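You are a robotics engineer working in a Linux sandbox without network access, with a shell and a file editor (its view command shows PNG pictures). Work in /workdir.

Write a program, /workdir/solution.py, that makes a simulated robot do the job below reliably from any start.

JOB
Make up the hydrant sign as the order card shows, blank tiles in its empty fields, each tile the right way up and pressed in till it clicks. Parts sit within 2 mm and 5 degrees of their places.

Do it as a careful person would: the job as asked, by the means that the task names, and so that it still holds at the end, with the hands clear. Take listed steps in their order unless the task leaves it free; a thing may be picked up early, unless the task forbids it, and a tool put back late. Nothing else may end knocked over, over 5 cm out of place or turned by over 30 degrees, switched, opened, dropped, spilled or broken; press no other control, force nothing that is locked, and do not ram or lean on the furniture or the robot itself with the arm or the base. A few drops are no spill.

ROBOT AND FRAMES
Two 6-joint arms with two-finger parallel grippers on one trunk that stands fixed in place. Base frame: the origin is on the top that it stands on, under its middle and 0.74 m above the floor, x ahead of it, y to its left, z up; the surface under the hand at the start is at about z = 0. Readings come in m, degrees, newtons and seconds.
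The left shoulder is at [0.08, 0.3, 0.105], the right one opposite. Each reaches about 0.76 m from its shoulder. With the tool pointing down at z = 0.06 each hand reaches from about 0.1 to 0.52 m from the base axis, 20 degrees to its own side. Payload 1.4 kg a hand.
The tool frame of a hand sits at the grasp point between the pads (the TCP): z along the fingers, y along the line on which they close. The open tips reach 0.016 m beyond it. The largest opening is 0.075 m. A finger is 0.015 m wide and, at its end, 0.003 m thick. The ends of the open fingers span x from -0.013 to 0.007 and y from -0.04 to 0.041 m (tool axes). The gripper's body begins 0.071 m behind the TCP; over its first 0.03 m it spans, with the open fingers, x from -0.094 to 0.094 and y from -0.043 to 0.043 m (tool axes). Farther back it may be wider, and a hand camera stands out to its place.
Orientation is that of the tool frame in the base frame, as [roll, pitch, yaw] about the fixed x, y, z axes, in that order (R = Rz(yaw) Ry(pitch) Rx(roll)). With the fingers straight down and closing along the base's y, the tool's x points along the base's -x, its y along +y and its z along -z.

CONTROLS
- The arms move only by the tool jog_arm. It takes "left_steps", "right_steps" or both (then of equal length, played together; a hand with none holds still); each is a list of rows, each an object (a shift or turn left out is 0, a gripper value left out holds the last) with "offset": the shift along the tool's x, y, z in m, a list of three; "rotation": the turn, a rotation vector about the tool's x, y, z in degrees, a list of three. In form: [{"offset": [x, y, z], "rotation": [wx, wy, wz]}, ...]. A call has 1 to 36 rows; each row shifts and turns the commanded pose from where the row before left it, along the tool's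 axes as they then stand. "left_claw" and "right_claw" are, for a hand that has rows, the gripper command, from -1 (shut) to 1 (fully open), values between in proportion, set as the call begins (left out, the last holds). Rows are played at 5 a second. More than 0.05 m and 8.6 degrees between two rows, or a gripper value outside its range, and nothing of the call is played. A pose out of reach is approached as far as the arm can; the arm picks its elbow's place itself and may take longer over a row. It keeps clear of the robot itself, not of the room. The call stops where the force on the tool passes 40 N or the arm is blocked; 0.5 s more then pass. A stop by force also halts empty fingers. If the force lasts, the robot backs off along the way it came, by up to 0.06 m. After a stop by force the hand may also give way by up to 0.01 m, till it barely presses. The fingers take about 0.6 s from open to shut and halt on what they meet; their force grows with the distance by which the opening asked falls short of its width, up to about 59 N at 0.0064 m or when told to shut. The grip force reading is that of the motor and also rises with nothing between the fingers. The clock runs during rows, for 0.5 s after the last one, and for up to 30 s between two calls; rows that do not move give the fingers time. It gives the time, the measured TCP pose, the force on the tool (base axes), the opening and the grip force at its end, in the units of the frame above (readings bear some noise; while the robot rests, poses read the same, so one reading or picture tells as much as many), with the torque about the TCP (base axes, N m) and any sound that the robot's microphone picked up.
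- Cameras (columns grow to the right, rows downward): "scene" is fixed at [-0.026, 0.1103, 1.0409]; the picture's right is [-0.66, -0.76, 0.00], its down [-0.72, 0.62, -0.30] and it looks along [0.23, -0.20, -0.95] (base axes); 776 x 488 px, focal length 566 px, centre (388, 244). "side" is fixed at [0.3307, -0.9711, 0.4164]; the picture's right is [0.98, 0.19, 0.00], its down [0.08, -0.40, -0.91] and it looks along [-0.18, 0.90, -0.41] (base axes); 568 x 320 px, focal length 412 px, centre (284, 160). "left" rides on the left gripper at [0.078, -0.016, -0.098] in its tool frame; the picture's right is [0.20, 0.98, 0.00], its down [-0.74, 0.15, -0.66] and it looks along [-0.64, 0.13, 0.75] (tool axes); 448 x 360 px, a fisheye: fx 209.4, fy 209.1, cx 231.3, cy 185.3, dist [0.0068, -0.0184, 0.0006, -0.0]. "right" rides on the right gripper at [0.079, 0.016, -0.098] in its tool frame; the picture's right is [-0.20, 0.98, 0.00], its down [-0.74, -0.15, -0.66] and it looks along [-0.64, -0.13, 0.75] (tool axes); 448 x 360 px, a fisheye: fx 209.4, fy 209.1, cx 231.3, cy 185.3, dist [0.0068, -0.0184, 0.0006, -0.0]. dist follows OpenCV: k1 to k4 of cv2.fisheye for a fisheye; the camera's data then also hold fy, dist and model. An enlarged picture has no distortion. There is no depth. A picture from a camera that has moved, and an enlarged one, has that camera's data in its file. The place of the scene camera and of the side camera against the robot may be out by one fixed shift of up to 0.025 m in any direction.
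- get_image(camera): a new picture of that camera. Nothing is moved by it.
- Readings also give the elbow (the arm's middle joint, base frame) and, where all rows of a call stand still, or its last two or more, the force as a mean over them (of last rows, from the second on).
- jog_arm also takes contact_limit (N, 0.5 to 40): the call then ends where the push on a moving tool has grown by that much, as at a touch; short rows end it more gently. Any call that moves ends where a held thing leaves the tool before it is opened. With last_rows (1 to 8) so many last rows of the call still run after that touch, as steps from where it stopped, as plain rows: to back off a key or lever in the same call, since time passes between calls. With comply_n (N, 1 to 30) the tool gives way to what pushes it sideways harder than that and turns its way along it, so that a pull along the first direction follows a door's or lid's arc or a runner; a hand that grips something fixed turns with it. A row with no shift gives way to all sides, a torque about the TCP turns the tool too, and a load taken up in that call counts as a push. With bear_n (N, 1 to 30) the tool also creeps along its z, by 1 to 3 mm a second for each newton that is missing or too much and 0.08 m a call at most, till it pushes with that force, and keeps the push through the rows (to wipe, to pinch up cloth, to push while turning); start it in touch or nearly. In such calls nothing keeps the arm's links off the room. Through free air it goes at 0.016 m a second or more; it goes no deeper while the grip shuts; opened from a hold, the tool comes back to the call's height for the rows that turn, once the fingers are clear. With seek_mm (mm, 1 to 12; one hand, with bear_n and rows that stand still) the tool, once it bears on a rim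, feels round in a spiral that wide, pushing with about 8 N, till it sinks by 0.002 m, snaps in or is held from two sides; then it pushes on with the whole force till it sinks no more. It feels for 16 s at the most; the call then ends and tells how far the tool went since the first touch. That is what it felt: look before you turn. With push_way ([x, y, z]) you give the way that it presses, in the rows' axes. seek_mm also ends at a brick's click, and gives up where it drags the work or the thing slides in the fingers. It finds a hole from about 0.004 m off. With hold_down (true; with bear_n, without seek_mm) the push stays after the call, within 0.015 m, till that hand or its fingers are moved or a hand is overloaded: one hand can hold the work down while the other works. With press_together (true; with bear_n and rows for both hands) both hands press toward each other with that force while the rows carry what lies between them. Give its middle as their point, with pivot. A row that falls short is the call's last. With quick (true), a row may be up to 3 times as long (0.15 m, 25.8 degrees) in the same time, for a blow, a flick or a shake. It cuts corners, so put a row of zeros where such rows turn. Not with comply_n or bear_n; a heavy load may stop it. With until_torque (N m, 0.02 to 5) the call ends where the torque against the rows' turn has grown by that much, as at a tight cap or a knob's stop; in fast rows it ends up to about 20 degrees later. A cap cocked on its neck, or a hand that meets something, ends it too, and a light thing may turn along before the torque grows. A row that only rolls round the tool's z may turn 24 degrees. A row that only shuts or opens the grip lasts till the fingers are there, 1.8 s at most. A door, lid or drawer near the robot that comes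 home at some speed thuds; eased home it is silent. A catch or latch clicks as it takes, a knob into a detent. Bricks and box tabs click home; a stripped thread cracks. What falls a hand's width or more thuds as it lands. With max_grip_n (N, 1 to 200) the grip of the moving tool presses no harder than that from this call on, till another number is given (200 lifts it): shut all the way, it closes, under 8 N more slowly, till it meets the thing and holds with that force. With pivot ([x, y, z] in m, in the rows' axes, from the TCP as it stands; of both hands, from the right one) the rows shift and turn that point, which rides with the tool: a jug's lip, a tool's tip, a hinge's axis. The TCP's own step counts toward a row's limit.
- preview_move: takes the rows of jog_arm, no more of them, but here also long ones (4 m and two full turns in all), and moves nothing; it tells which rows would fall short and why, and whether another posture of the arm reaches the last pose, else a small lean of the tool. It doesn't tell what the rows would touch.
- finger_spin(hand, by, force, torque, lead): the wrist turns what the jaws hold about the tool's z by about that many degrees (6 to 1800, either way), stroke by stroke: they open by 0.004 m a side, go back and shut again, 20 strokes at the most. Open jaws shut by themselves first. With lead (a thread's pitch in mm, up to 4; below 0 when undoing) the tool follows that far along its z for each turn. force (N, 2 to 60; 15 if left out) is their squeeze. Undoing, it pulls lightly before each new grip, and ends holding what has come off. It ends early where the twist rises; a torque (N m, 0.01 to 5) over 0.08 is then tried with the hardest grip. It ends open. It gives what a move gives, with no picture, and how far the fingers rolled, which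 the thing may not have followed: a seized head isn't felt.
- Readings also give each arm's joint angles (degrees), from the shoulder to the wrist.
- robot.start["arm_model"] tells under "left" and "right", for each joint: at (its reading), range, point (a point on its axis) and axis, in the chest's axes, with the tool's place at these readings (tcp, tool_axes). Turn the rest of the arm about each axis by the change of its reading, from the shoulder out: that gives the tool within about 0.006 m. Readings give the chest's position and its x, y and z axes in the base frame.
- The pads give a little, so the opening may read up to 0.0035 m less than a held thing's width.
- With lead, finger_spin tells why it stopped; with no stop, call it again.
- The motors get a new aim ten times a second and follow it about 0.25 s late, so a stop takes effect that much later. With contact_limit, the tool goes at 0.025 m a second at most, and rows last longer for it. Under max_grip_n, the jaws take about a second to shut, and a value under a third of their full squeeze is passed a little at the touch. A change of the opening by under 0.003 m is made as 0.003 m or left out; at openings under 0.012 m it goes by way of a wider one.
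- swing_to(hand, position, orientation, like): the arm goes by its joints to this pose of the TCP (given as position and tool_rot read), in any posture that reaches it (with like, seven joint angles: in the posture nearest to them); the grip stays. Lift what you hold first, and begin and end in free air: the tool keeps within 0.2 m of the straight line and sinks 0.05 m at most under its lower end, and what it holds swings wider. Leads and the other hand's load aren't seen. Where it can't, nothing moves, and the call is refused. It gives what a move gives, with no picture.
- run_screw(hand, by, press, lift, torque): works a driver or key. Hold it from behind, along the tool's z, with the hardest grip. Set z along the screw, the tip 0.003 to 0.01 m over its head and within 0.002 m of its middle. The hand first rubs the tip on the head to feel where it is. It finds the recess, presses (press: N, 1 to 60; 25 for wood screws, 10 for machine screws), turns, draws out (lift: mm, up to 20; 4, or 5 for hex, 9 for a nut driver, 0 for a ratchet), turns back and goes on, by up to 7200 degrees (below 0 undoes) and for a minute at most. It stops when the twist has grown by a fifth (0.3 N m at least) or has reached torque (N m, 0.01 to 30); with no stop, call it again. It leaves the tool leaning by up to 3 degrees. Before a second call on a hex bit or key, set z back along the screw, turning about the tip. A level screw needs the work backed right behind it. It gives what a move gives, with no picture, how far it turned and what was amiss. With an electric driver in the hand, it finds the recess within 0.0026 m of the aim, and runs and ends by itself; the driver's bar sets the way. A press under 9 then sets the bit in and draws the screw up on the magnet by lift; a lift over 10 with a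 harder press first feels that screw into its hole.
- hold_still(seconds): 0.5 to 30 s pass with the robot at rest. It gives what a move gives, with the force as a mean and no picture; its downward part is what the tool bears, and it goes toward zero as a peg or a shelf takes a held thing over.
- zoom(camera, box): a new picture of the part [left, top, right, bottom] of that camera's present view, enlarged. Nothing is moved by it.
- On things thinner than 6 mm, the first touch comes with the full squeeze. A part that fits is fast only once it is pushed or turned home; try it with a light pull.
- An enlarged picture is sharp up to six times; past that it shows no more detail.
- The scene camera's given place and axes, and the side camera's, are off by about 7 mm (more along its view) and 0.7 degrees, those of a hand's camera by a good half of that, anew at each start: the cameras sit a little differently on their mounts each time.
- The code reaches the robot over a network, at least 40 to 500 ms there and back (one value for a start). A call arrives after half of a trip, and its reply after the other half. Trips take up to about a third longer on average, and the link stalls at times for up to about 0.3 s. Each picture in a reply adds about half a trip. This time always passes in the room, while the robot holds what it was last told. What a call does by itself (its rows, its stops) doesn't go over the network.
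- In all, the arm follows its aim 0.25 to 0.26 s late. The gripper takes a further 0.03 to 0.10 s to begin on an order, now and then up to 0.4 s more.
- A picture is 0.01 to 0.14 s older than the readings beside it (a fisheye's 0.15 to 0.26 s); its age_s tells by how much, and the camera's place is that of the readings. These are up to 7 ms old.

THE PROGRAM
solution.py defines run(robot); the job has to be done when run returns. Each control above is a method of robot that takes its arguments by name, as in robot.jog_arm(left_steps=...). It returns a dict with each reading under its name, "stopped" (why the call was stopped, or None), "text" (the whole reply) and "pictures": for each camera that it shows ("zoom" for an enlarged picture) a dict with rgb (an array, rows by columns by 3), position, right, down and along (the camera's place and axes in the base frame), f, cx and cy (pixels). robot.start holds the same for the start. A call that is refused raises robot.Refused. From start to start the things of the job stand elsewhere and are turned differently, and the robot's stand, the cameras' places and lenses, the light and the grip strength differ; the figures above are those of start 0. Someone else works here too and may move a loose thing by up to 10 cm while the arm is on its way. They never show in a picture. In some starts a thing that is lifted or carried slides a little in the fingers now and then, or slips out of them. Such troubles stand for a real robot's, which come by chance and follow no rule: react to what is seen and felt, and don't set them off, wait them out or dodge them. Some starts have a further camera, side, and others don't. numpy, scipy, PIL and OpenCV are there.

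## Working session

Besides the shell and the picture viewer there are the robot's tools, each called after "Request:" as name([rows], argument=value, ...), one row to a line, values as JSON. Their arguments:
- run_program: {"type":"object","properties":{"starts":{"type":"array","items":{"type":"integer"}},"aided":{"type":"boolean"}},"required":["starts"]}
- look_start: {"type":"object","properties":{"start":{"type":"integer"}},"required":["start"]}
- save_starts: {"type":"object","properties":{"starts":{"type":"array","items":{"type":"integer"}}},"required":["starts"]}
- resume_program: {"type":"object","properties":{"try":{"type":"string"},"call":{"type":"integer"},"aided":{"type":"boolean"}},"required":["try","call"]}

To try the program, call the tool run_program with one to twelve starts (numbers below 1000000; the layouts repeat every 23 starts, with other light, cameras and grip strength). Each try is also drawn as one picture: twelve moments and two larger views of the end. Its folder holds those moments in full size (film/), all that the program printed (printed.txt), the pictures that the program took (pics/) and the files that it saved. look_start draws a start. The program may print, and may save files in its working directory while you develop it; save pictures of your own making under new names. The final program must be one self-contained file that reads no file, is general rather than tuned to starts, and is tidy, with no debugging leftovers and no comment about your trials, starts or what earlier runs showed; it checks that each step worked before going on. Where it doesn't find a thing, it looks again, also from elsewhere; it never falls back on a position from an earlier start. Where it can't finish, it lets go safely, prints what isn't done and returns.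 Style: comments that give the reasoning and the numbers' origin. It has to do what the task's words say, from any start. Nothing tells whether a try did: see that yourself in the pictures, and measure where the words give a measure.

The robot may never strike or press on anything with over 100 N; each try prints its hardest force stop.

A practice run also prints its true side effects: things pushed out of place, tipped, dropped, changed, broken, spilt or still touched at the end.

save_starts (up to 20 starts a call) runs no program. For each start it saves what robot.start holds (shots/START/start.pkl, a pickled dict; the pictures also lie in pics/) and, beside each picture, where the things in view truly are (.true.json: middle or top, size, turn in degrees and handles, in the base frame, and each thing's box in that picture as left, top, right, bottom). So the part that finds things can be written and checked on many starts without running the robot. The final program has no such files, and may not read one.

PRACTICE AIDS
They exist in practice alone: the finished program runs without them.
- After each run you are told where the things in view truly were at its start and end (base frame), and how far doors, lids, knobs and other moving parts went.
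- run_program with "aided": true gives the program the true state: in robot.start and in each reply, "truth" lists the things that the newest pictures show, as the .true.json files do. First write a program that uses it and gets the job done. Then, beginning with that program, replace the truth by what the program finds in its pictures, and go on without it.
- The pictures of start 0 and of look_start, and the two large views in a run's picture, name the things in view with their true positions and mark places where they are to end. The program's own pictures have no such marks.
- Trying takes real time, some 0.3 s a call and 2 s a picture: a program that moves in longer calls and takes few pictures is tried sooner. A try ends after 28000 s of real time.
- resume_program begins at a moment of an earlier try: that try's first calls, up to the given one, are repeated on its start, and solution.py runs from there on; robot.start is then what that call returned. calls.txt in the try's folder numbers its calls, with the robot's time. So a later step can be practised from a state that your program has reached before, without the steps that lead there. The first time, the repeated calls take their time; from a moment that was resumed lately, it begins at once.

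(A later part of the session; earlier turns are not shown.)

Request:
run_program(starts=[0,6,16,14])

```text
start 0: the program ran to its end; ended at 1426 s after 844 calls; force stops 0; side effects: none; picture: runs/024_start0/film.png
truly, at the start (base frame, m): letter tile middle [0.227, -0.402, 0.005], turned -122.0 degrees; digit tile middle [0.286, 0.223, 0.005], turned -123.0 degrees; digit tile middle [0.422, -0.304, 0.005], turned 138.0 degrees; digit tile middle [0.239, 0.068, 0.005], turned -87.0 degrees; number tile middle [0.434, -0.367, 0.005], turned -141.0 degrees; digit tile middle [0.343, -0.495, 0.005], turned 63.0 degrees; digit tile middle [0.305, 0.08, 0.005], turned -82.0 degrees; comma tile middle [0.35, 0.312, 0.005], turned -173.0 degrees; digit tile middle [0.343, -0.407, 0.005], turned -96.0 degrees; blank tile middle [0.275, -0.35, 0.005], turned -74.0 degrees; blank tile middle [0.391, 0.128, 0.005], turned -103.0 degrees; narrow blank tile middle [0.117, -0.221, 0.005], turned 65.0 degrees; blank tile middle [0.15, 0.069, 0.005], turned -55.0 degrees; blank tile middle [0.37, 0.21, 0.005], turned -76.0 degrees; digit tile middle [0.25, 0.163, 0.005], turned -57.0 degrees; comma tile middle [0.108, -0.514, 0.005], turned -169.0 degrees
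truly, at the end (base frame, m): letter tile middle [0.374, -0.034, 0.017], turned -90.0 degrees; digit tile middle [0.315, -0.032, 0.017], turned -90.0 degrees; digit tile middle [0.374, -0.098, 0.017], turned -90.0 degrees; digit tile middle [0.374, -0.125, 0.017], turned -90.0 degrees; number tile middle [0.378, -0.192, 0.017], turned -90.0 degrees; digit tile middle [0.374, -0.071, 0.017], turned -90.0 degrees; digit tile middle [0.315, -0.059, 0.017], turned -90.0 degrees; comma tile middle [0.263, -0.134, 0.017], turned -90.0 degrees; digit tile middle [0.315, -0.101, 0.017], turned -90.0 degrees; blank tile middle [0.263, -0.085, 0.017], turned -90.0 degrees; blank tile middle [0.315, -0.139, 0.017], turned 90.0 degrees; narrow blank tile middle [0.315, -0.188, 0.017], turned -90.0 degrees; blank tile middle [0.315, -0.167, 0.017], turned -90.0 degrees; blank tile middle [0.315, -0.209, 0.017], turned -90.0 degrees; digit tile middle [0.263, -0.113, 0.017], turned -90.0 degrees; comma tile middle [0.315, -0.08, 0.017], turned -90.0 degrees
Done: every tile has snapped in, and the sign reads as the card does.

start 6: the program ran to its end; ended at 1199 s after 761 calls; force stops 0; side effects: none; picture: runs/024_start6/film.png
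truly, at the start (base frame, m): letter tile middle [0.146, -0.247, 0.005], turned 120.0 degrees; digit tile middle [0.325, 0.236, 0.005], turned -83.0 degrees; digit tile middle [0.372, -0.316, 0.005], turned -84.0 degrees; digit tile middle [0.168, 0.054, 0.005], turned -90.0 degrees; number tile middle [0.506, -0.307, 0.005], turned 143.0 degrees; digit tile middle [0.232, -0.286, 0.005], turned -58.0 degrees; digit tile middle [0.227, 0.115, 0.005], turned -97.0 degrees; comma tile middle [0.165, 0.25, 0.005], turned -96.0 degrees; digit tile middle [0.328, -0.364, 0.005], turned -98.0 degrees; blank tile middle [0.297, -0.256, 0.005], turned 167.0 degrees; blank tile middle [0.402, 0.183, 0.005], turned -80.0 degrees; narrow blank tile middle [0.234, -0.236, 0.005], turned -83.0 degrees; blank tile middle [0.187, 0.204, 0.005], turned -121.0 degrees; blank tile middle [0.428, 0.267, 0.005], turned -113.0 degrees; digit tile middle [0.316, 0.168, 0.005], turned -77.0 degrees; comma tile middle [0.258, -0.359, 0.005], turned 105.0 degrees
truly, at the end (base frame, m): letter tile middle [0.374, 0.016, 0.017], turned -90.0 degrees; digit tile middle [0.315, 0.019, 0.017], turned -90.0 degrees; digit tile middle [0.374, -0.048, 0.017], turned -89.0 degrees; digit tile middle [0.374, -0.075, 0.017], turned -90.0 degrees; number tile middle [0.378, -0.142, 0.017], turned -89.0 degrees; digit tile middle [0.374, -0.021, 0.017], turned -91.0 degrees; digit tile middle [0.315, -0.009, 0.017], turned -90.0 degrees; comma tile middle [0.263, -0.084, 0.017], turned -90.0 degrees; digit tile middle [0.315, -0.051, 0.017], turned -90.0 degrees; blank tile middle [0.315, -0.117, 0.017], turned -90.0 degrees; blank tile middle [0.315, -0.089, 0.017], turned -90.0 degrees;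 narrow blank tile middle [0.315, -0.138, 0.017], turned -90.0 degrees; blank tile middle [0.263, -0.035, 0.017], turned -90.0 degrees; blank tile middle [0.315, -0.159, 0.017], turned 90.0 degrees; digit tile middle [0.263, -0.063, 0.017], turned -90.0 degrees; comma tile middle [0.315, -0.03, 0.017], turned -90.0 degrees
Done: every tile has snapped in, and the sign reads as the card does.

start 16: the program ran to its end; ended at 1531 s after 1119 calls; force stops 0; side effects: none; picture: runs/024_start16/film.png
truly, at the start (base frame, m): letter tile middle [0.244, -0.193, 0.005], turned 99.0 degrees; digit tile middle [0.309, 0.344, 0.005], turned -135.0 degrees; digit tile middle [0.38, -0.205, 0.005], turned -75.0 degrees; digit tile middle [0.149, 0.124, 0.005], turned -57.0 degrees; number tile middle [0.482, -0.133, 0.005], turned 87.0 degrees; digit tile middle [0.354, -0.264, 0.005], turned -72.0 degrees; digit tile middle [0.29, 0.22, 0.005], turned -70.0 degrees; comma tile middle [0.15, 0.318, 0.005], turned 8.0 degrees; digit tile middle [0.215, -0.246, 0.005], turned -99.0 degrees; blank tile middle [0.321, -0.153, 0.005], turned -88.0 degrees; blank tile middle [0.403, 0.276, 0.005], turned -100.0 degrees; narrow blank tile middle [0.085, -0.12, 0.005], turned 166.0 degrees; blank tile middle [0.213, 0.226, 0.005], turned -108.0 degrees; blank tile middle [0.479, 0.261, 0.005], turned -91.0 degrees; digit tile middle [0.263, 0.278, 0.005], turned -79.0 degrees; comma tile middle [0.23, -0.322, 0.005], turned -110.0 degrees
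truly, at the end (base frame, m): letter tile middle [0.374, 0.116, 0.017], turned -90.0 degrees; digit tile middle [0.374, 0.08, 0.017], turned -90.0 degrees; digit tile middle [0.374, 0.052, 0.017], turned -90.0 degrees; digit tile middle [0.374, 0.025, 0.017], turned -90.0 degrees; number tile middle [0.378, -0.042, 0.017], turned -90.0 degrees; digit tile middle [0.354, -0.264, 0.005], turned -72.0 degrees; digit tile middle [0.29, 0.22, 0.005], turned -70.0 degrees; comma tile middle [0.144, 0.316, 0.006], turned 6.0 degrees; digit tile middle [0.215, -0.246, 0.005], turned -99.0 degrees; blank tile middle [0.263, 0.065, 0.017], turned -90.0 degrees; blank tile middle [0.315, 0.011, 0.017], turned -90.0 degrees; narrow blank tile middle [0.315, -0.038, 0.017], turned -90.0 degrees; blank tile middle [0.315, -0.058, 0.017], turned -90.0 degrees; blank tile middle [0.315, -0.017, 0.017], turned 90.0 degrees; digit tile middle [0.263, 0.037, 0.017], turned -90.0 degrees; comma tile middle [0.263, 0.016, 0.017], turned -90.0 degrees
Stopped: no tile for an open field is in reach.
Not done: fields [6, 7, 8, 9], counted in reading order, are not as the card shows.

start 14: the program ran to its end; ended at 312 s after 197 calls; force stops 0; side effects: sign tile12 is still touched; picture: runs/024_start14/film.png
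truly, at the start (base frame, m): letter tile middle [0.133, -0.109, 0.005], turned -82.0 degrees; digit tile middle [0.317, 0.381, 0.005], turned -83.0 degrees; digit tile middle [0.381, -0.155, 0.005], turned -87.0 degrees; digit tile middle [0.162, 0.164, 0.005], turned -103.0 degrees; number tile middle [0.46, -0.173, 0.005], turned -30.0 degrees; digit tile middle [0.385, -0.221, 0.005], turned -94.0 degrees; digit tile middle [0.301, 0.278, 0.005], turned -93.0 degrees; comma tile middle [0.128, 0.371, 0.005], turned -120.0 degrees; digit tile middle [0.229, -0.147, 0.005], turned -129.0 degrees; blank tile middle [0.289, -0.149, 0.005], turned -69.0 degrees; blank tile middle [0.383, 0.326, 0.005], turned -87.0 degrees; narrow blank tile middle [0.151, 0.076, 0.005], turned 55.0 degrees; blank tile middle [0.244, 0.322, 0.005], turned -79.0 degrees; blank tile middle [0.442, 0.41, 0.005], turned -66.0 degrees; digit tile middle [0.312, 0.33, 0.005], turned -85.0 degrees; comma tile middle [0.244, -0.231, 0.005], turned -67.0 degrees
truly, at the end (base frame, m): letter tile middle [0.374, 0.167, 0.017], turned -90.0 degrees; digit tile middle [0.317, 0.381, 0.005], turned -83.0 degrees; digit tile middle [0.381, -0.155, 0.005], turned -87.0 degrees; digit tile middle [0.374, 0.075, 0.017], turned -90.0 degrees; number tile middle [0.46, -0.173, 0.005], turned -30.0 degrees; digit tile middle [0.385, -0.221, 0.005], turned -94.0 degrees; digit tile middle [0.301, 0.278, 0.005], turned -93.0 degrees; comma tile middle [0.128, 0.371, 0.005], turned -120.0 degrees; digit tile middle [0.229, -0.147, 0.005], turned -129.0 degrees; blank tile middle [0.289, -0.149, 0.005], turned -69.0 degrees; blank tile middle [0.383, 0.326, 0.005], turned -87.0 degrees; narrow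 blank tile middle [0.112, 0.141, 0.039], turned 57.0 degrees; blank tile middle [0.244, 0.322, 0.005], turned -79.0 degrees; blank tile middle [0.442, 0.41, 0.005], turned -66.0 degrees; digit tile middle [0.312, 0.33, 0.005], turned -85.0 degrees; comma tile middle [0.244, -0.231, 0.005], turned -67.0 degrees
Stopped: no clear way for the left arm.
Not done: no clear way for the left arm.
Not done: no clear way for the left arm.
Not done: fields [2, 3, 5, 6, 7, 8, 9, 10, 11, 12, 13, 14, 15, 16, 17], counted in reading order, are not as the card shows.
```

```bash
cd /workdir; for s in 16 14; do python3 dev/rep.py runs/024_start$s | grep -E "!|==|real|loose" | cut -c1-330; done; for s in 0 6; do python3 dev/rep.py runs/024_start$s | grep -E "!" | cut -c1-200; done; grep -h SHORT runs/024_start*/out.txt | cut -c1-420 | head -4; python3 dev/dry.py runs/022_start32/c*prep.pkl | cut -c1-400
```

```text
== runs/024_start16
[92 115s] loose 17 set()
[92 115s] loose 17 set()
264 R19 l12 g270 (-289,-167)->(-372,-67) [-22.9 -17.5 -103.1] !278 the left arm was stopped short of its aim
602 R28 l25 g0 (1, 180) n1 z-11.2 |h1 -0.4 -0.5 1.2 -0.0 1.1 t2.1 !632 no tile for an open field is in reach !806 no tile for an open field is in reach !961 no tile for an open field is in reach !1115 no tile for an open field is in reach
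[1119 1530s] real 1654.51 cpu 100.66
== runs/024_start14
[80 93s] loose 15 {13, 15}
[89 108s] loose 17 set()
156 R0 l12 g0 (11, 180) !162 a tile is not where it was seen
182 R0 l12 g0 (11, 180) n2 z-11.0 !196 no clear way for the left arm !196 no clear way for the left arm !196 no clear way for the left arm !196 no clear way for the left arm !196 no clear way for the left arm !196 no clear way for the left arm !196 no clear way for the left arm !196 no clear way for the left arm !196 no clear wa
[197 282s] real 414.2 cpu 62.98
[277 436s] SHORT time_s: 436.5
l1 l0 l11 l10 l9 l12 l7 l6 l[249,-31>196,-146 g0] l8 l[265,-100>195,-106 g0] l5 r15 r[243,52>195,-66 g0] l14 l16 l2 l3 l[182,11>195,-66 g180] l13 NONE[4] switches 3 cpu 6.0
(50.0, 24.0) [328.58  51.95  -7.3   -0.     0.    11.76] [(4, 0)] [('left', 644, 0), ('right', 329, 54)]
[]
```

```bash
cd /workdir && wc -l src/*.py && cat src/00_head.py src/10_geom.py
```

```text
   43 src/00_head.py
   71 src/10_geom.py
  387 src/20_vision.py
  269 src/30_arm.py
  405 src/40_job.py
  186 src/50_handle.py
  260 src/60_plan.py
 1621 total
"""Make up a hydrant sign from loose tiles as its order card shows."""
from contextlib import contextmanager, suppress
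from itertools import cycle, islice, product

import cv2
import numpy as np
from scipy.ndimage import binary_fill_holes, gaussian_filter1d
from scipy.optimize import least_squares, linear_sum_assignment, linprog
from scipy.spatial.transform import Rotation

# ---------------------------------------------------------------------------
# The parts. Sizes are measured in enlarged pictures of them.
# ---------------------------------------------------------------------------
SIGN = (250.0, 200.0)
WHITE = (214.0, 164.0)
SIGN_HEIGHT = 16.3
THICK = 9.0
ROUNDING = 0.6
PLAY = 0.5
PROUD = 5.0
WIDE, NARROW, NUMBER = (25.0, 38.0), (12.0, 38.0), (50.0, 24.0)
FIELDS = [(x, 56.0, WIDE) for x in (-86.4, -49.4, -22.0, 5.4)] + [(72.0, 60.0, NUMBER)] + [
    (x + dx, y, size) for x, y in ((-53.8, -3.0), (53.8, -3.0), (0.0, -55.0))
    for dx, size in ((-34.6, WIDE), (-7.2, WIDE), (13.7, NARROW), (34.6, WIDE))]
TABLE = -SIGN_HEIGHT
CARD_SCALE = 1.224
CARD_BOARD = (-210.0, 210.0, -131.0, 171.0)
HOLDER = (292.0, 208.0)
STAND = [(HOLDER, -10.3), ((282.0, 62.0), 0.0), (SIGN, 0.0)]
RECESS = 2.9

# ---------------------------------------------------------------------------
# The hand
# ---------------------------------------------------------------------------
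FOOT_PLATE = (72.0, 200.0), 20.0
TIPS = 16.0
OPENING = 75.0
TIP_CORNERS = np.array([(7.0, side * 38.7, TIPS - 1.8) for side in (-1, 1)])
STIFFNESS = np.array([80.0, 80.0, 80.0, 10.0, 10.0, 10.0])
STICTION = np.array([0.5, 0.9, 0.8, 0.6, 0.3, 0.5])
TRAVEL = 28.0
CRAMPED = 150.0
GRIP = 4.4


# ---------------------------------------------------------------------------
# Poses are 4 x 4 matrices, lengths in mm.
# ---------------------------------------------------------------------------
def pose(turn=np.eye(3), place=(0, 0, 0)):
    T = np.eye(4)
    T[:3, :3], T[:3, 3] = turn, place
    return T


def shift(x=0.0, y=0.0, z=0.0):
    return pose(place=(x, y, z))


def turn_by(vector):
    """The rotation matrix of a rotation vector in degrees."""
    return cv2.Rodrigues(np.radians(np.asarray(vector, float)))[0]


def turn_of(T):
    """The rotation vector of a pose in degrees."""
    return Rotation.from_matrix(T[:3, :3]).as_rotvec(degrees=True)


def level(x, y, z, yaw=0.0):
    return pose(turn_by((0, 0, yaw)), (x, y, z))


def yaw_of(T):
    return np.degrees(np.arctan2(T[1, 0], T[0, 0]))


def tilt_of(T):
    return np.degrees(np.arccos(np.clip(T[2, 2], -1, 1)))


def twist(six):
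    return pose(turn_by(six[3:]), six[:3])


def untwist(T):
    return np.r_[T[:3, 3], turn_of(T)]


def inverse(T):
    return pose(T[:3, :3].T, -T[:3, :3].T @ T[:3, 3])


def carry(T, points):
    return np.asarray(points, float) @ T[:3, :3].T + T[:3, 3]


def norm(vector):
    return float(np.linalg.norm(vector))


def box_corners(size, top=0.0, bottom=-THICK):
    """The corners of a tile; its frame lies in the middle of its printed face."""
    return np.array([(x * size[0] / 2, y * size[1] / 2, z) for z in (top, bottom)
                     for x, y in ((-1, 1), (1, 1), (1, -1), (-1, -1))])


def rectangle_distance(points, size):
    """How far points lie outside a rectangle round the origin; negative inside."""
    beyond = np.abs(points[..., :2]) - np.array(size) / 2
    return np.linalg.norm(np.maximum(beyond, 0), axis=-1) + np.minimum(beyond.max(-1), 0)


HALF_TURN = level(0, 0, 0, 180)
POINT_DOWN = np.diag([1.0, -1.0, -1.0, 1.0])
```

```bash
cd /workdir && cat src/30_arm.py
```

```text
# ---------------------------------------------------------------------------
# The arms
# ---------------------------------------------------------------------------
class Trouble(Exception):
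    """A step did not work out."""


def finger_points(opening, side):
    """The outer shape of a finger as (x, thickness, height over its tip), from pictures of its side."""
    shape = np.array([(7, 3, 0), (0, 3, 0), (-8, 3, 0), (7, 0, 0), (-8, 0, 0), (-12, 4, 4), (-17, 6, 10), (7, 11, 25),
                      (-28, 10, 22), (-52, 20, 40), (-94, 28, 50), (7, 30, 60), (-45, 30, 60), (-94, 30, 90)], float)
    return np.c_[shape[:, 0], side * (opening / 2 + shape[:, 1]), TIPS - shape[:, 2]]


def find_tip_corners(picture, brightest, mount, shade):
    """The pixels of the open fingers' front corners; `brightest` shows them dark on a light ground."""
    view, corners, half = inverse(mount), [], 32
    for corner in TIP_CORNERS:
        here, beside, beyond = picture.pixels(view, corner + np.array([(0, 0, 0), (0, 1, 0), (0, 0, 1)]))
        out = (beside - here)[::-1] * (-1, 1) / norm(beside - here)
        out *= np.sign(out @ (beyond - here))
        patch = cv2.getRectSubPix(brightest, (2 * half + 1,) * 2, tuple(here))
        patch = cv2.resize(patch, None, fx=5, fy=5, interpolation=cv2.INTER_CUBIC)
        dark = patch < np.interp(shade, (0, 1), np.percentile(patch, (3, 70)))
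        _, labels, stats, _ = cv2.connectedComponentsWithStats(dark.astype(np.uint8))
        finger = np.argwhere(labels == 1 + stats[1:, cv2.CC_STAT_AREA].argmax())[:, ::-1]
        finger = (finger - 2) / 5 - half
        reach = finger @ out
        end = finger[reach > reach.max() - 1.5].mean(0)
        corners.append(here + end + out * (reach.max() - end @ out))
    return np.array(corners)


def row_between(start, end):
    step = untwist(inverse(start) @ end)
    return {"offset": (step[:3] / 1000).tolist(), "rotation": step[3:].tolist()}


class Arm:
    """One arm. Poses are those of the true tool in the sign's frame, angles are the motors' readings."""

    TURNING = [0, 1, 3, 4, 5, 6]  # the third of the seven joints in the readings is fixed
    TABLE_BOX = [90, 5, 370, 230]  # of the hand's camera: as much as can be enlarged without great distortion
    WIDE_BOX = [130, 30, 330, 200]  # the fingertips and all below the camera
    SIGN_BOX = [100, 25, 360, 255]  # enough of the sign's print to fix its distance, over any field
    NEAR_BOX = [160, 105, 300, 245]  # what is between the fingers, and 40 mm round it

    def __init__(self, robot, name):
        self.robot, self.name, self.reply = robot, name, robot.start
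        model = robot.start["arm_model"][name]
        chest = pose(np.array(robot.start["chest axes"]).T, 1000 * np.array(robot.start["chest position"]))
        self.at, self.limits = (np.array(model[key])[self.TURNING] for key in ("at", "range"))
        self.points = carry(chest, 1000 * np.array(model["point"])[self.TURNING])
        axes = np.array(model["axis"])[self.TURNING] @ chest[:3, :3].T
        self.axes = axes / np.linalg.norm(axes, axis=1, keepdims=True)
        self.home = chest @ pose(Rotation.from_matrix(np.array(model["tool_axes"]).T).as_matrix(),
                                 1000 * np.array(model["tcp"]))
        self.lens = Picture(robot.start["pictures"][name])
        self.given_mount = self.mount = inverse(self.read_pose()) @ self.lens.camera
        self.offsets = np.zeros(6)  # true angles less readings
        self.sign = np.eye(4)  # the sign in the base frame, as this arm finds it
        self.sightings, self.tips = [], None
        self.aim = self.angles()
        self.lags = 0.6 * np.array([-STICTION, STICTION])  # how far each joint trails, going down and going up
        self.heard = ""

    # -- kinematics --
    def chain(self, angles):
        """The tool in the base frame, and each joint's axis and a point on it."""
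        T, axes, points = np.eye(4), [], []
        for axis, point, change in zip(self.axes, self.points, angles - self.at):
            axes.append(T[:3, :3] @ axis)
            points.append(carry(T, point))
            turn = turn_by(axis * change)
            T = T @ pose(turn, point - turn @ point)
        return T @ self.home, np.array(axes), np.array(points)

    def converge(self, goal, angles):
        """The angles near the given ones that put the model's tool on a pose in the base frame."""
        lever = 200.0  # weighs turns against shifts
        for _ in range(25):
            T, axes, points = self.chain(angles)
            miss = np.r_[goal[:3, 3] - T[:3, 3], lever * np.radians(turn_of(goal @ inverse(T)))]
            if norm(miss) < 0.01:
                return angles
            rates = np.c_[np.cross(axes, T[:3, 3] - points), lever * axes]
            step = np.degrees(np.linalg.solve(rates @ rates.T + 10 * np.eye(6), rates @ miss))
            angles = angles + step * min(1, 25 / np.abs(step).max())
        return None

    def solve(self, tool, margin=2.0):
        """The readings for a tool pose, or None if a joint would be within `margin` of its end."""
        goal = self.sign @ tool
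        wrist = carry(goal, (-44, 0, 0)) - self.points[0]  # the roll axis runs 44 mm beside the fingers
        angles = np.array([self.axes[0, 2] * np.degrees(np.arctan2(wrist[1], wrist[0])), 10, 100, 70, 90, 0])
        T, axes, _ = self.chain(angles)
        angles[5] = turn_of(goal @ inverse(T)) @ axes[5]
        angles = self.converge(goal, angles)
        if angles is None:
            return None
        angles = (angles - self.offsets + 180) % 360 - 180
        inside = (angles >= self.limits[:, 0] + margin) & (angles <= self.limits[:, 1] - margin)
        return angles if inside.all() and angles[2] > 20 else None  # a stretched elbow cannot steer

    def reach(self, tool):
        """The readings for a tool pose. Far out the wrist does not bend enough, so there the fingers point a little outward."""
        axis = np.cross(self.outward(tool, 1)[:3, 3] - tool[:3, 3], (0, 0, 1))
        for lean in range(13):
            angles = self.solve(pose(turn_by(lean * axis) @ tool[:3, :3], tool[:3, 3]), margin=0.5)
            if angles is not None:
                return angles
        raise Trouble(f"a move leaves the reach of the {self.name} arm")

    def tool(self, angles=None):
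        return inverse(self.sign) @ self.chain((self.angles() if angles is None else angles) + self.offsets)[0]

    def foot(self):
        """Where the arm stands."""
        return carry(inverse(self.sign), self.points[0])

    def outward(self, tool, by):
        """A tool pose moved away from the arm's foot."""
        way = (tool[:3, 3] - self.foot()) * (1, 1, 0)
        return pose(place=by * way / norm(way)) @ tool

    def radius(self, tool):
        return norm((tool[:3, 3] - self.foot())[:2])

    def lifted(self, tool, by=None):
        """A tool pose so much higher, or else high enough to travel.

        Beside the arm's foot it also lies farther out, or the rising hand would meet the shoulder.
        """
        by = max(TRAVEL + TIPS - tool[2, 3], 0) if by is None else by
        return self.outward(shift(z=by) @ tool, by / 2 if self.radius(tool) < CRAMPED else 0)

    def leaning(self, angles, force, point):
        """How far beyond `angles` the soft joints must aim to push with a force (N) at a point."""
        _, axes, points = self.chain(angles + self.offsets)
        torques = np.cross(axes, carry(self.sign, point) - points) @ (self.sign[:3, :3] @ force) / 1000
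        return np.degrees(torques / STIFFNESS)

    # -- readings --
    def read_pose(self):
        turn = Rotation.from_euler("xyz", self.reply[self.name + "_tool_rot"], degrees=True).as_matrix()
        return pose(turn, 1000 * np.array(self.reply[self.name + "_position"]))

    def angles(self, read=None):
        """The joint readings, refined by the pose's reading, which has more digits."""
        coarse = np.array(self.reply[self.name + "_joint angles"])[self.TURNING]
        fine = self.converge(self.read_pose() if read is None else read, coarse)
        return coarse if fine is None else fine

    def opening(self):
        return 1000 * self.reply[self.name + "_width"]

    def force(self):
        reading = self.reply.get(self.name + "_mean force", self.reply[self.name + "_wrist_force"])
        return np.array(reading) @ self.sign[:3, :3]

    # -- moves --
    def swing(self, angles):
        """A move by the joints. Unlike rows it names its end outright, so it also clears their drift."""
        T = self.chain(angles)[0]
        try:
            self.reply = self.robot.swing_to(
                hand=self.name, position=(T[:3, 3] / 1000).tolist(), like=np.insert(angles, 2, 0).tolist(),
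                orientation=Rotation.from_matrix(T[:3, :3]).as_euler("xyz", degrees=True).tolist())
        except self.robot.Refused as refusal:
            raise Trouble(f"the {self.name} arm cannot swing there: {refusal}") from refusal
        self.aim = np.array(angles, float)

    def rows(self, path):
        """The rows along a list of angles, split where a step is longer than a row may be."""
        rows, before = [], self.aim
        for angles in path:
            step = untwist(inverse(self.chain(before)[0]) @ self.chain(angles)[0])
            count = int(max(norm(step[:3]) / 40, norm(step[3:]) / 8)) + 1
            poses = [self.chain(part)[0] for part in np.linspace(before, angles, count + 1)]
            rows += [row_between(start, end) for start, end in zip(poses, poses[1:])]
            before = angles
        return rows

    def play(self, path, opening=None):
        """Aim at each of the angles in turn, a fifth of a second each."""
        rows = self.rows(path)
        claw = {} if opening is None else {self.name + "_claw": float(np.clip(2 * opening / OPENING - 1, -1, 1))}
        for first in range(0, len(rows), 36):
            self.reply = self.robot.jog_arm(**{self.name + "_steps": rows[first:first + 36]}, **claw)
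            self.heard += str(self.reply.get("heard") or "")
            if self.reply["stopped"] or "out of reach" in self.reply["text"]:
                dbg('SHORT', self.reply["text"][:400])  #DBG
                self.aim = self.angles()
                with suppress(Trouble):  # close to its body the robot refuses every swing
                    self.swing(self.aim)
                return False
        self.aim = np.array(path[-1], float)
        return True

    def allows(self, path):
        """Whether the robot would play a path to its end; it alone knows where the arm meets its body."""
        poses = [self.chain(angles)[0] for angles in [self.aim] + path[::-(len(path) // 36 + 1)][::-1]]
        rows = [row_between(start, end) for start, end in zip(poses, poses[1:])]
        return "fall short" not in self.robot.preview_move(**{self.name + "_steps": rows})["text"]

    def wait(self, rows, opening=None):
        self.play([self.aim] * rows, opening)

    def creep(self, goal, opening=None):
        """Go to a posture close by, each joint aiming beyond it by as much as its friction holds it back."""
        now = self.angles()
        move, joints = goal - now, np.arange(6)
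        way = (move > 0).astype(int)
        lag = self.lags[way, joints] * (np.abs(move) > 0.08)
        count = int(np.clip(np.abs(move)[:3].max() / 0.4, 2, 12))
        if not self.play(list(np.linspace(now, goal, count + 1)[1:] + lag) + [goal + lag] * 2, opening):
            raise Trouble(f"the {self.name} arm was stopped short of its aim")
        trailing = np.clip(self.aim - self.angles(), -1.5 * STICTION, 1.5 * STICTION)
        self.lags[way, joints] += 0.4 * (trailing - lag) * (np.abs(move) > 0.5)
        dbg('creep', now, 'move', goal - now, 'used', lag, 'lag', self.aim - self.angles(), 'miss', untwist(inverse(self.tool(goal)) @ self.tool()))  #DBG

    def straight(self, start, end, step):
        """The angles along a straight line between two tool poses, `step` mm apart."""
        count = int(norm(end[:3, 3] - start[:3, 3]) / step) + 1
        turn, path = turn_of(end @ inverse(start)), []
        for share in np.arange(1, count + 1) / count:
            place = start[:3, 3] + share * (end[:3, 3] - start[:3, 3])
            path.append(self.reach(pose(turn_by(share * turn) @ start[:3, :3], place)))
        return path

    # -- the hand's camera --
    def look(self, box):
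        """An enlarged picture, the readings it was taken at, and the view of the sign that these predict."""
        picture = Picture(self.robot.zoom(camera=self.name, box=box)["pictures"]["zoom"])
        angles = self.angles(picture.camera @ inverse(self.given_mount))
        return picture, angles, inverse(self.tool(angles) @ self.mount)

    def fingers(self):
        """The fingers' ends, their roots and the racks between them, as bodies that hide things in the camera's picture."""
        bodies = [np.array(list(product((-94, 4), (-45, 45), (-60, -75))))]
        for side, part in product((-1, 1), (slice(0, 9), slice(7, 14))):
            outer = finger_points(self.opening(), side)[part]
            bodies.append(np.r_[outer, outer * (1, 0, 1) + (0, side * self.opening() / 2, 0)])
        return [(inverse(self.mount), corners) for corners in bodies]

    def calibrate(self):
        """Fit the joints' offsets, the camera's mount and the sign's place to all that was seen of them."""
        def unpack(values):
            return np.r_[0, values[:5]], self.given_mount @ twist(values[5:11]), level(*values[11:])

        def misses(values):
            offsets, mount, sign = unpack(values)
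            # The usual sizes of the errors, from the robot's description, keep unseen ones near zero.
            terms = [values[:11] / (1, 1, 4, 1.5, 1, 4, 4, 4, 0.4, 0.4, 0.4), [(values[13] - SIGN_HEIGHT) / 5]]
            for angles, view in self.sightings:
                by_joints, by_sight = self.chain(angles + offsets)[0], sign @ inverse(mount @ view)
                terms.append(untwist(inverse(by_sight) @ by_joints) / (0.6, 0.6, 0.6, 0.15, 0.15, 0.15))
            if self.tips is not None:
                picture, pixels = self.tips
                terms.append((picture.pixels(inverse(mount), TIP_CORNERS) - pixels).ravel() / 0.15)
            return np.concatenate(terms)

        start = np.r_[self.offsets[1:], untwist(inverse(self.given_mount) @ self.mount), self.sign[:3, 3], yaw_of(self.sign)]
        fit = least_squares(misses, start, diff_step=1e-4, x_scale=1.0, jac=lambda values: np.array(
            [misses(values + 0.01 * unit) - misses(values) for unit in np.eye(len(values))]).T / 0.01, max_nfev=12)
        self.offsets, self.mount, self.sign = unpack(fit.x)
        dbg(self.name, 'cal', fit.x, 'rms', np.sqrt(np.mean(fit.fun ** 2)))  #DBG
```

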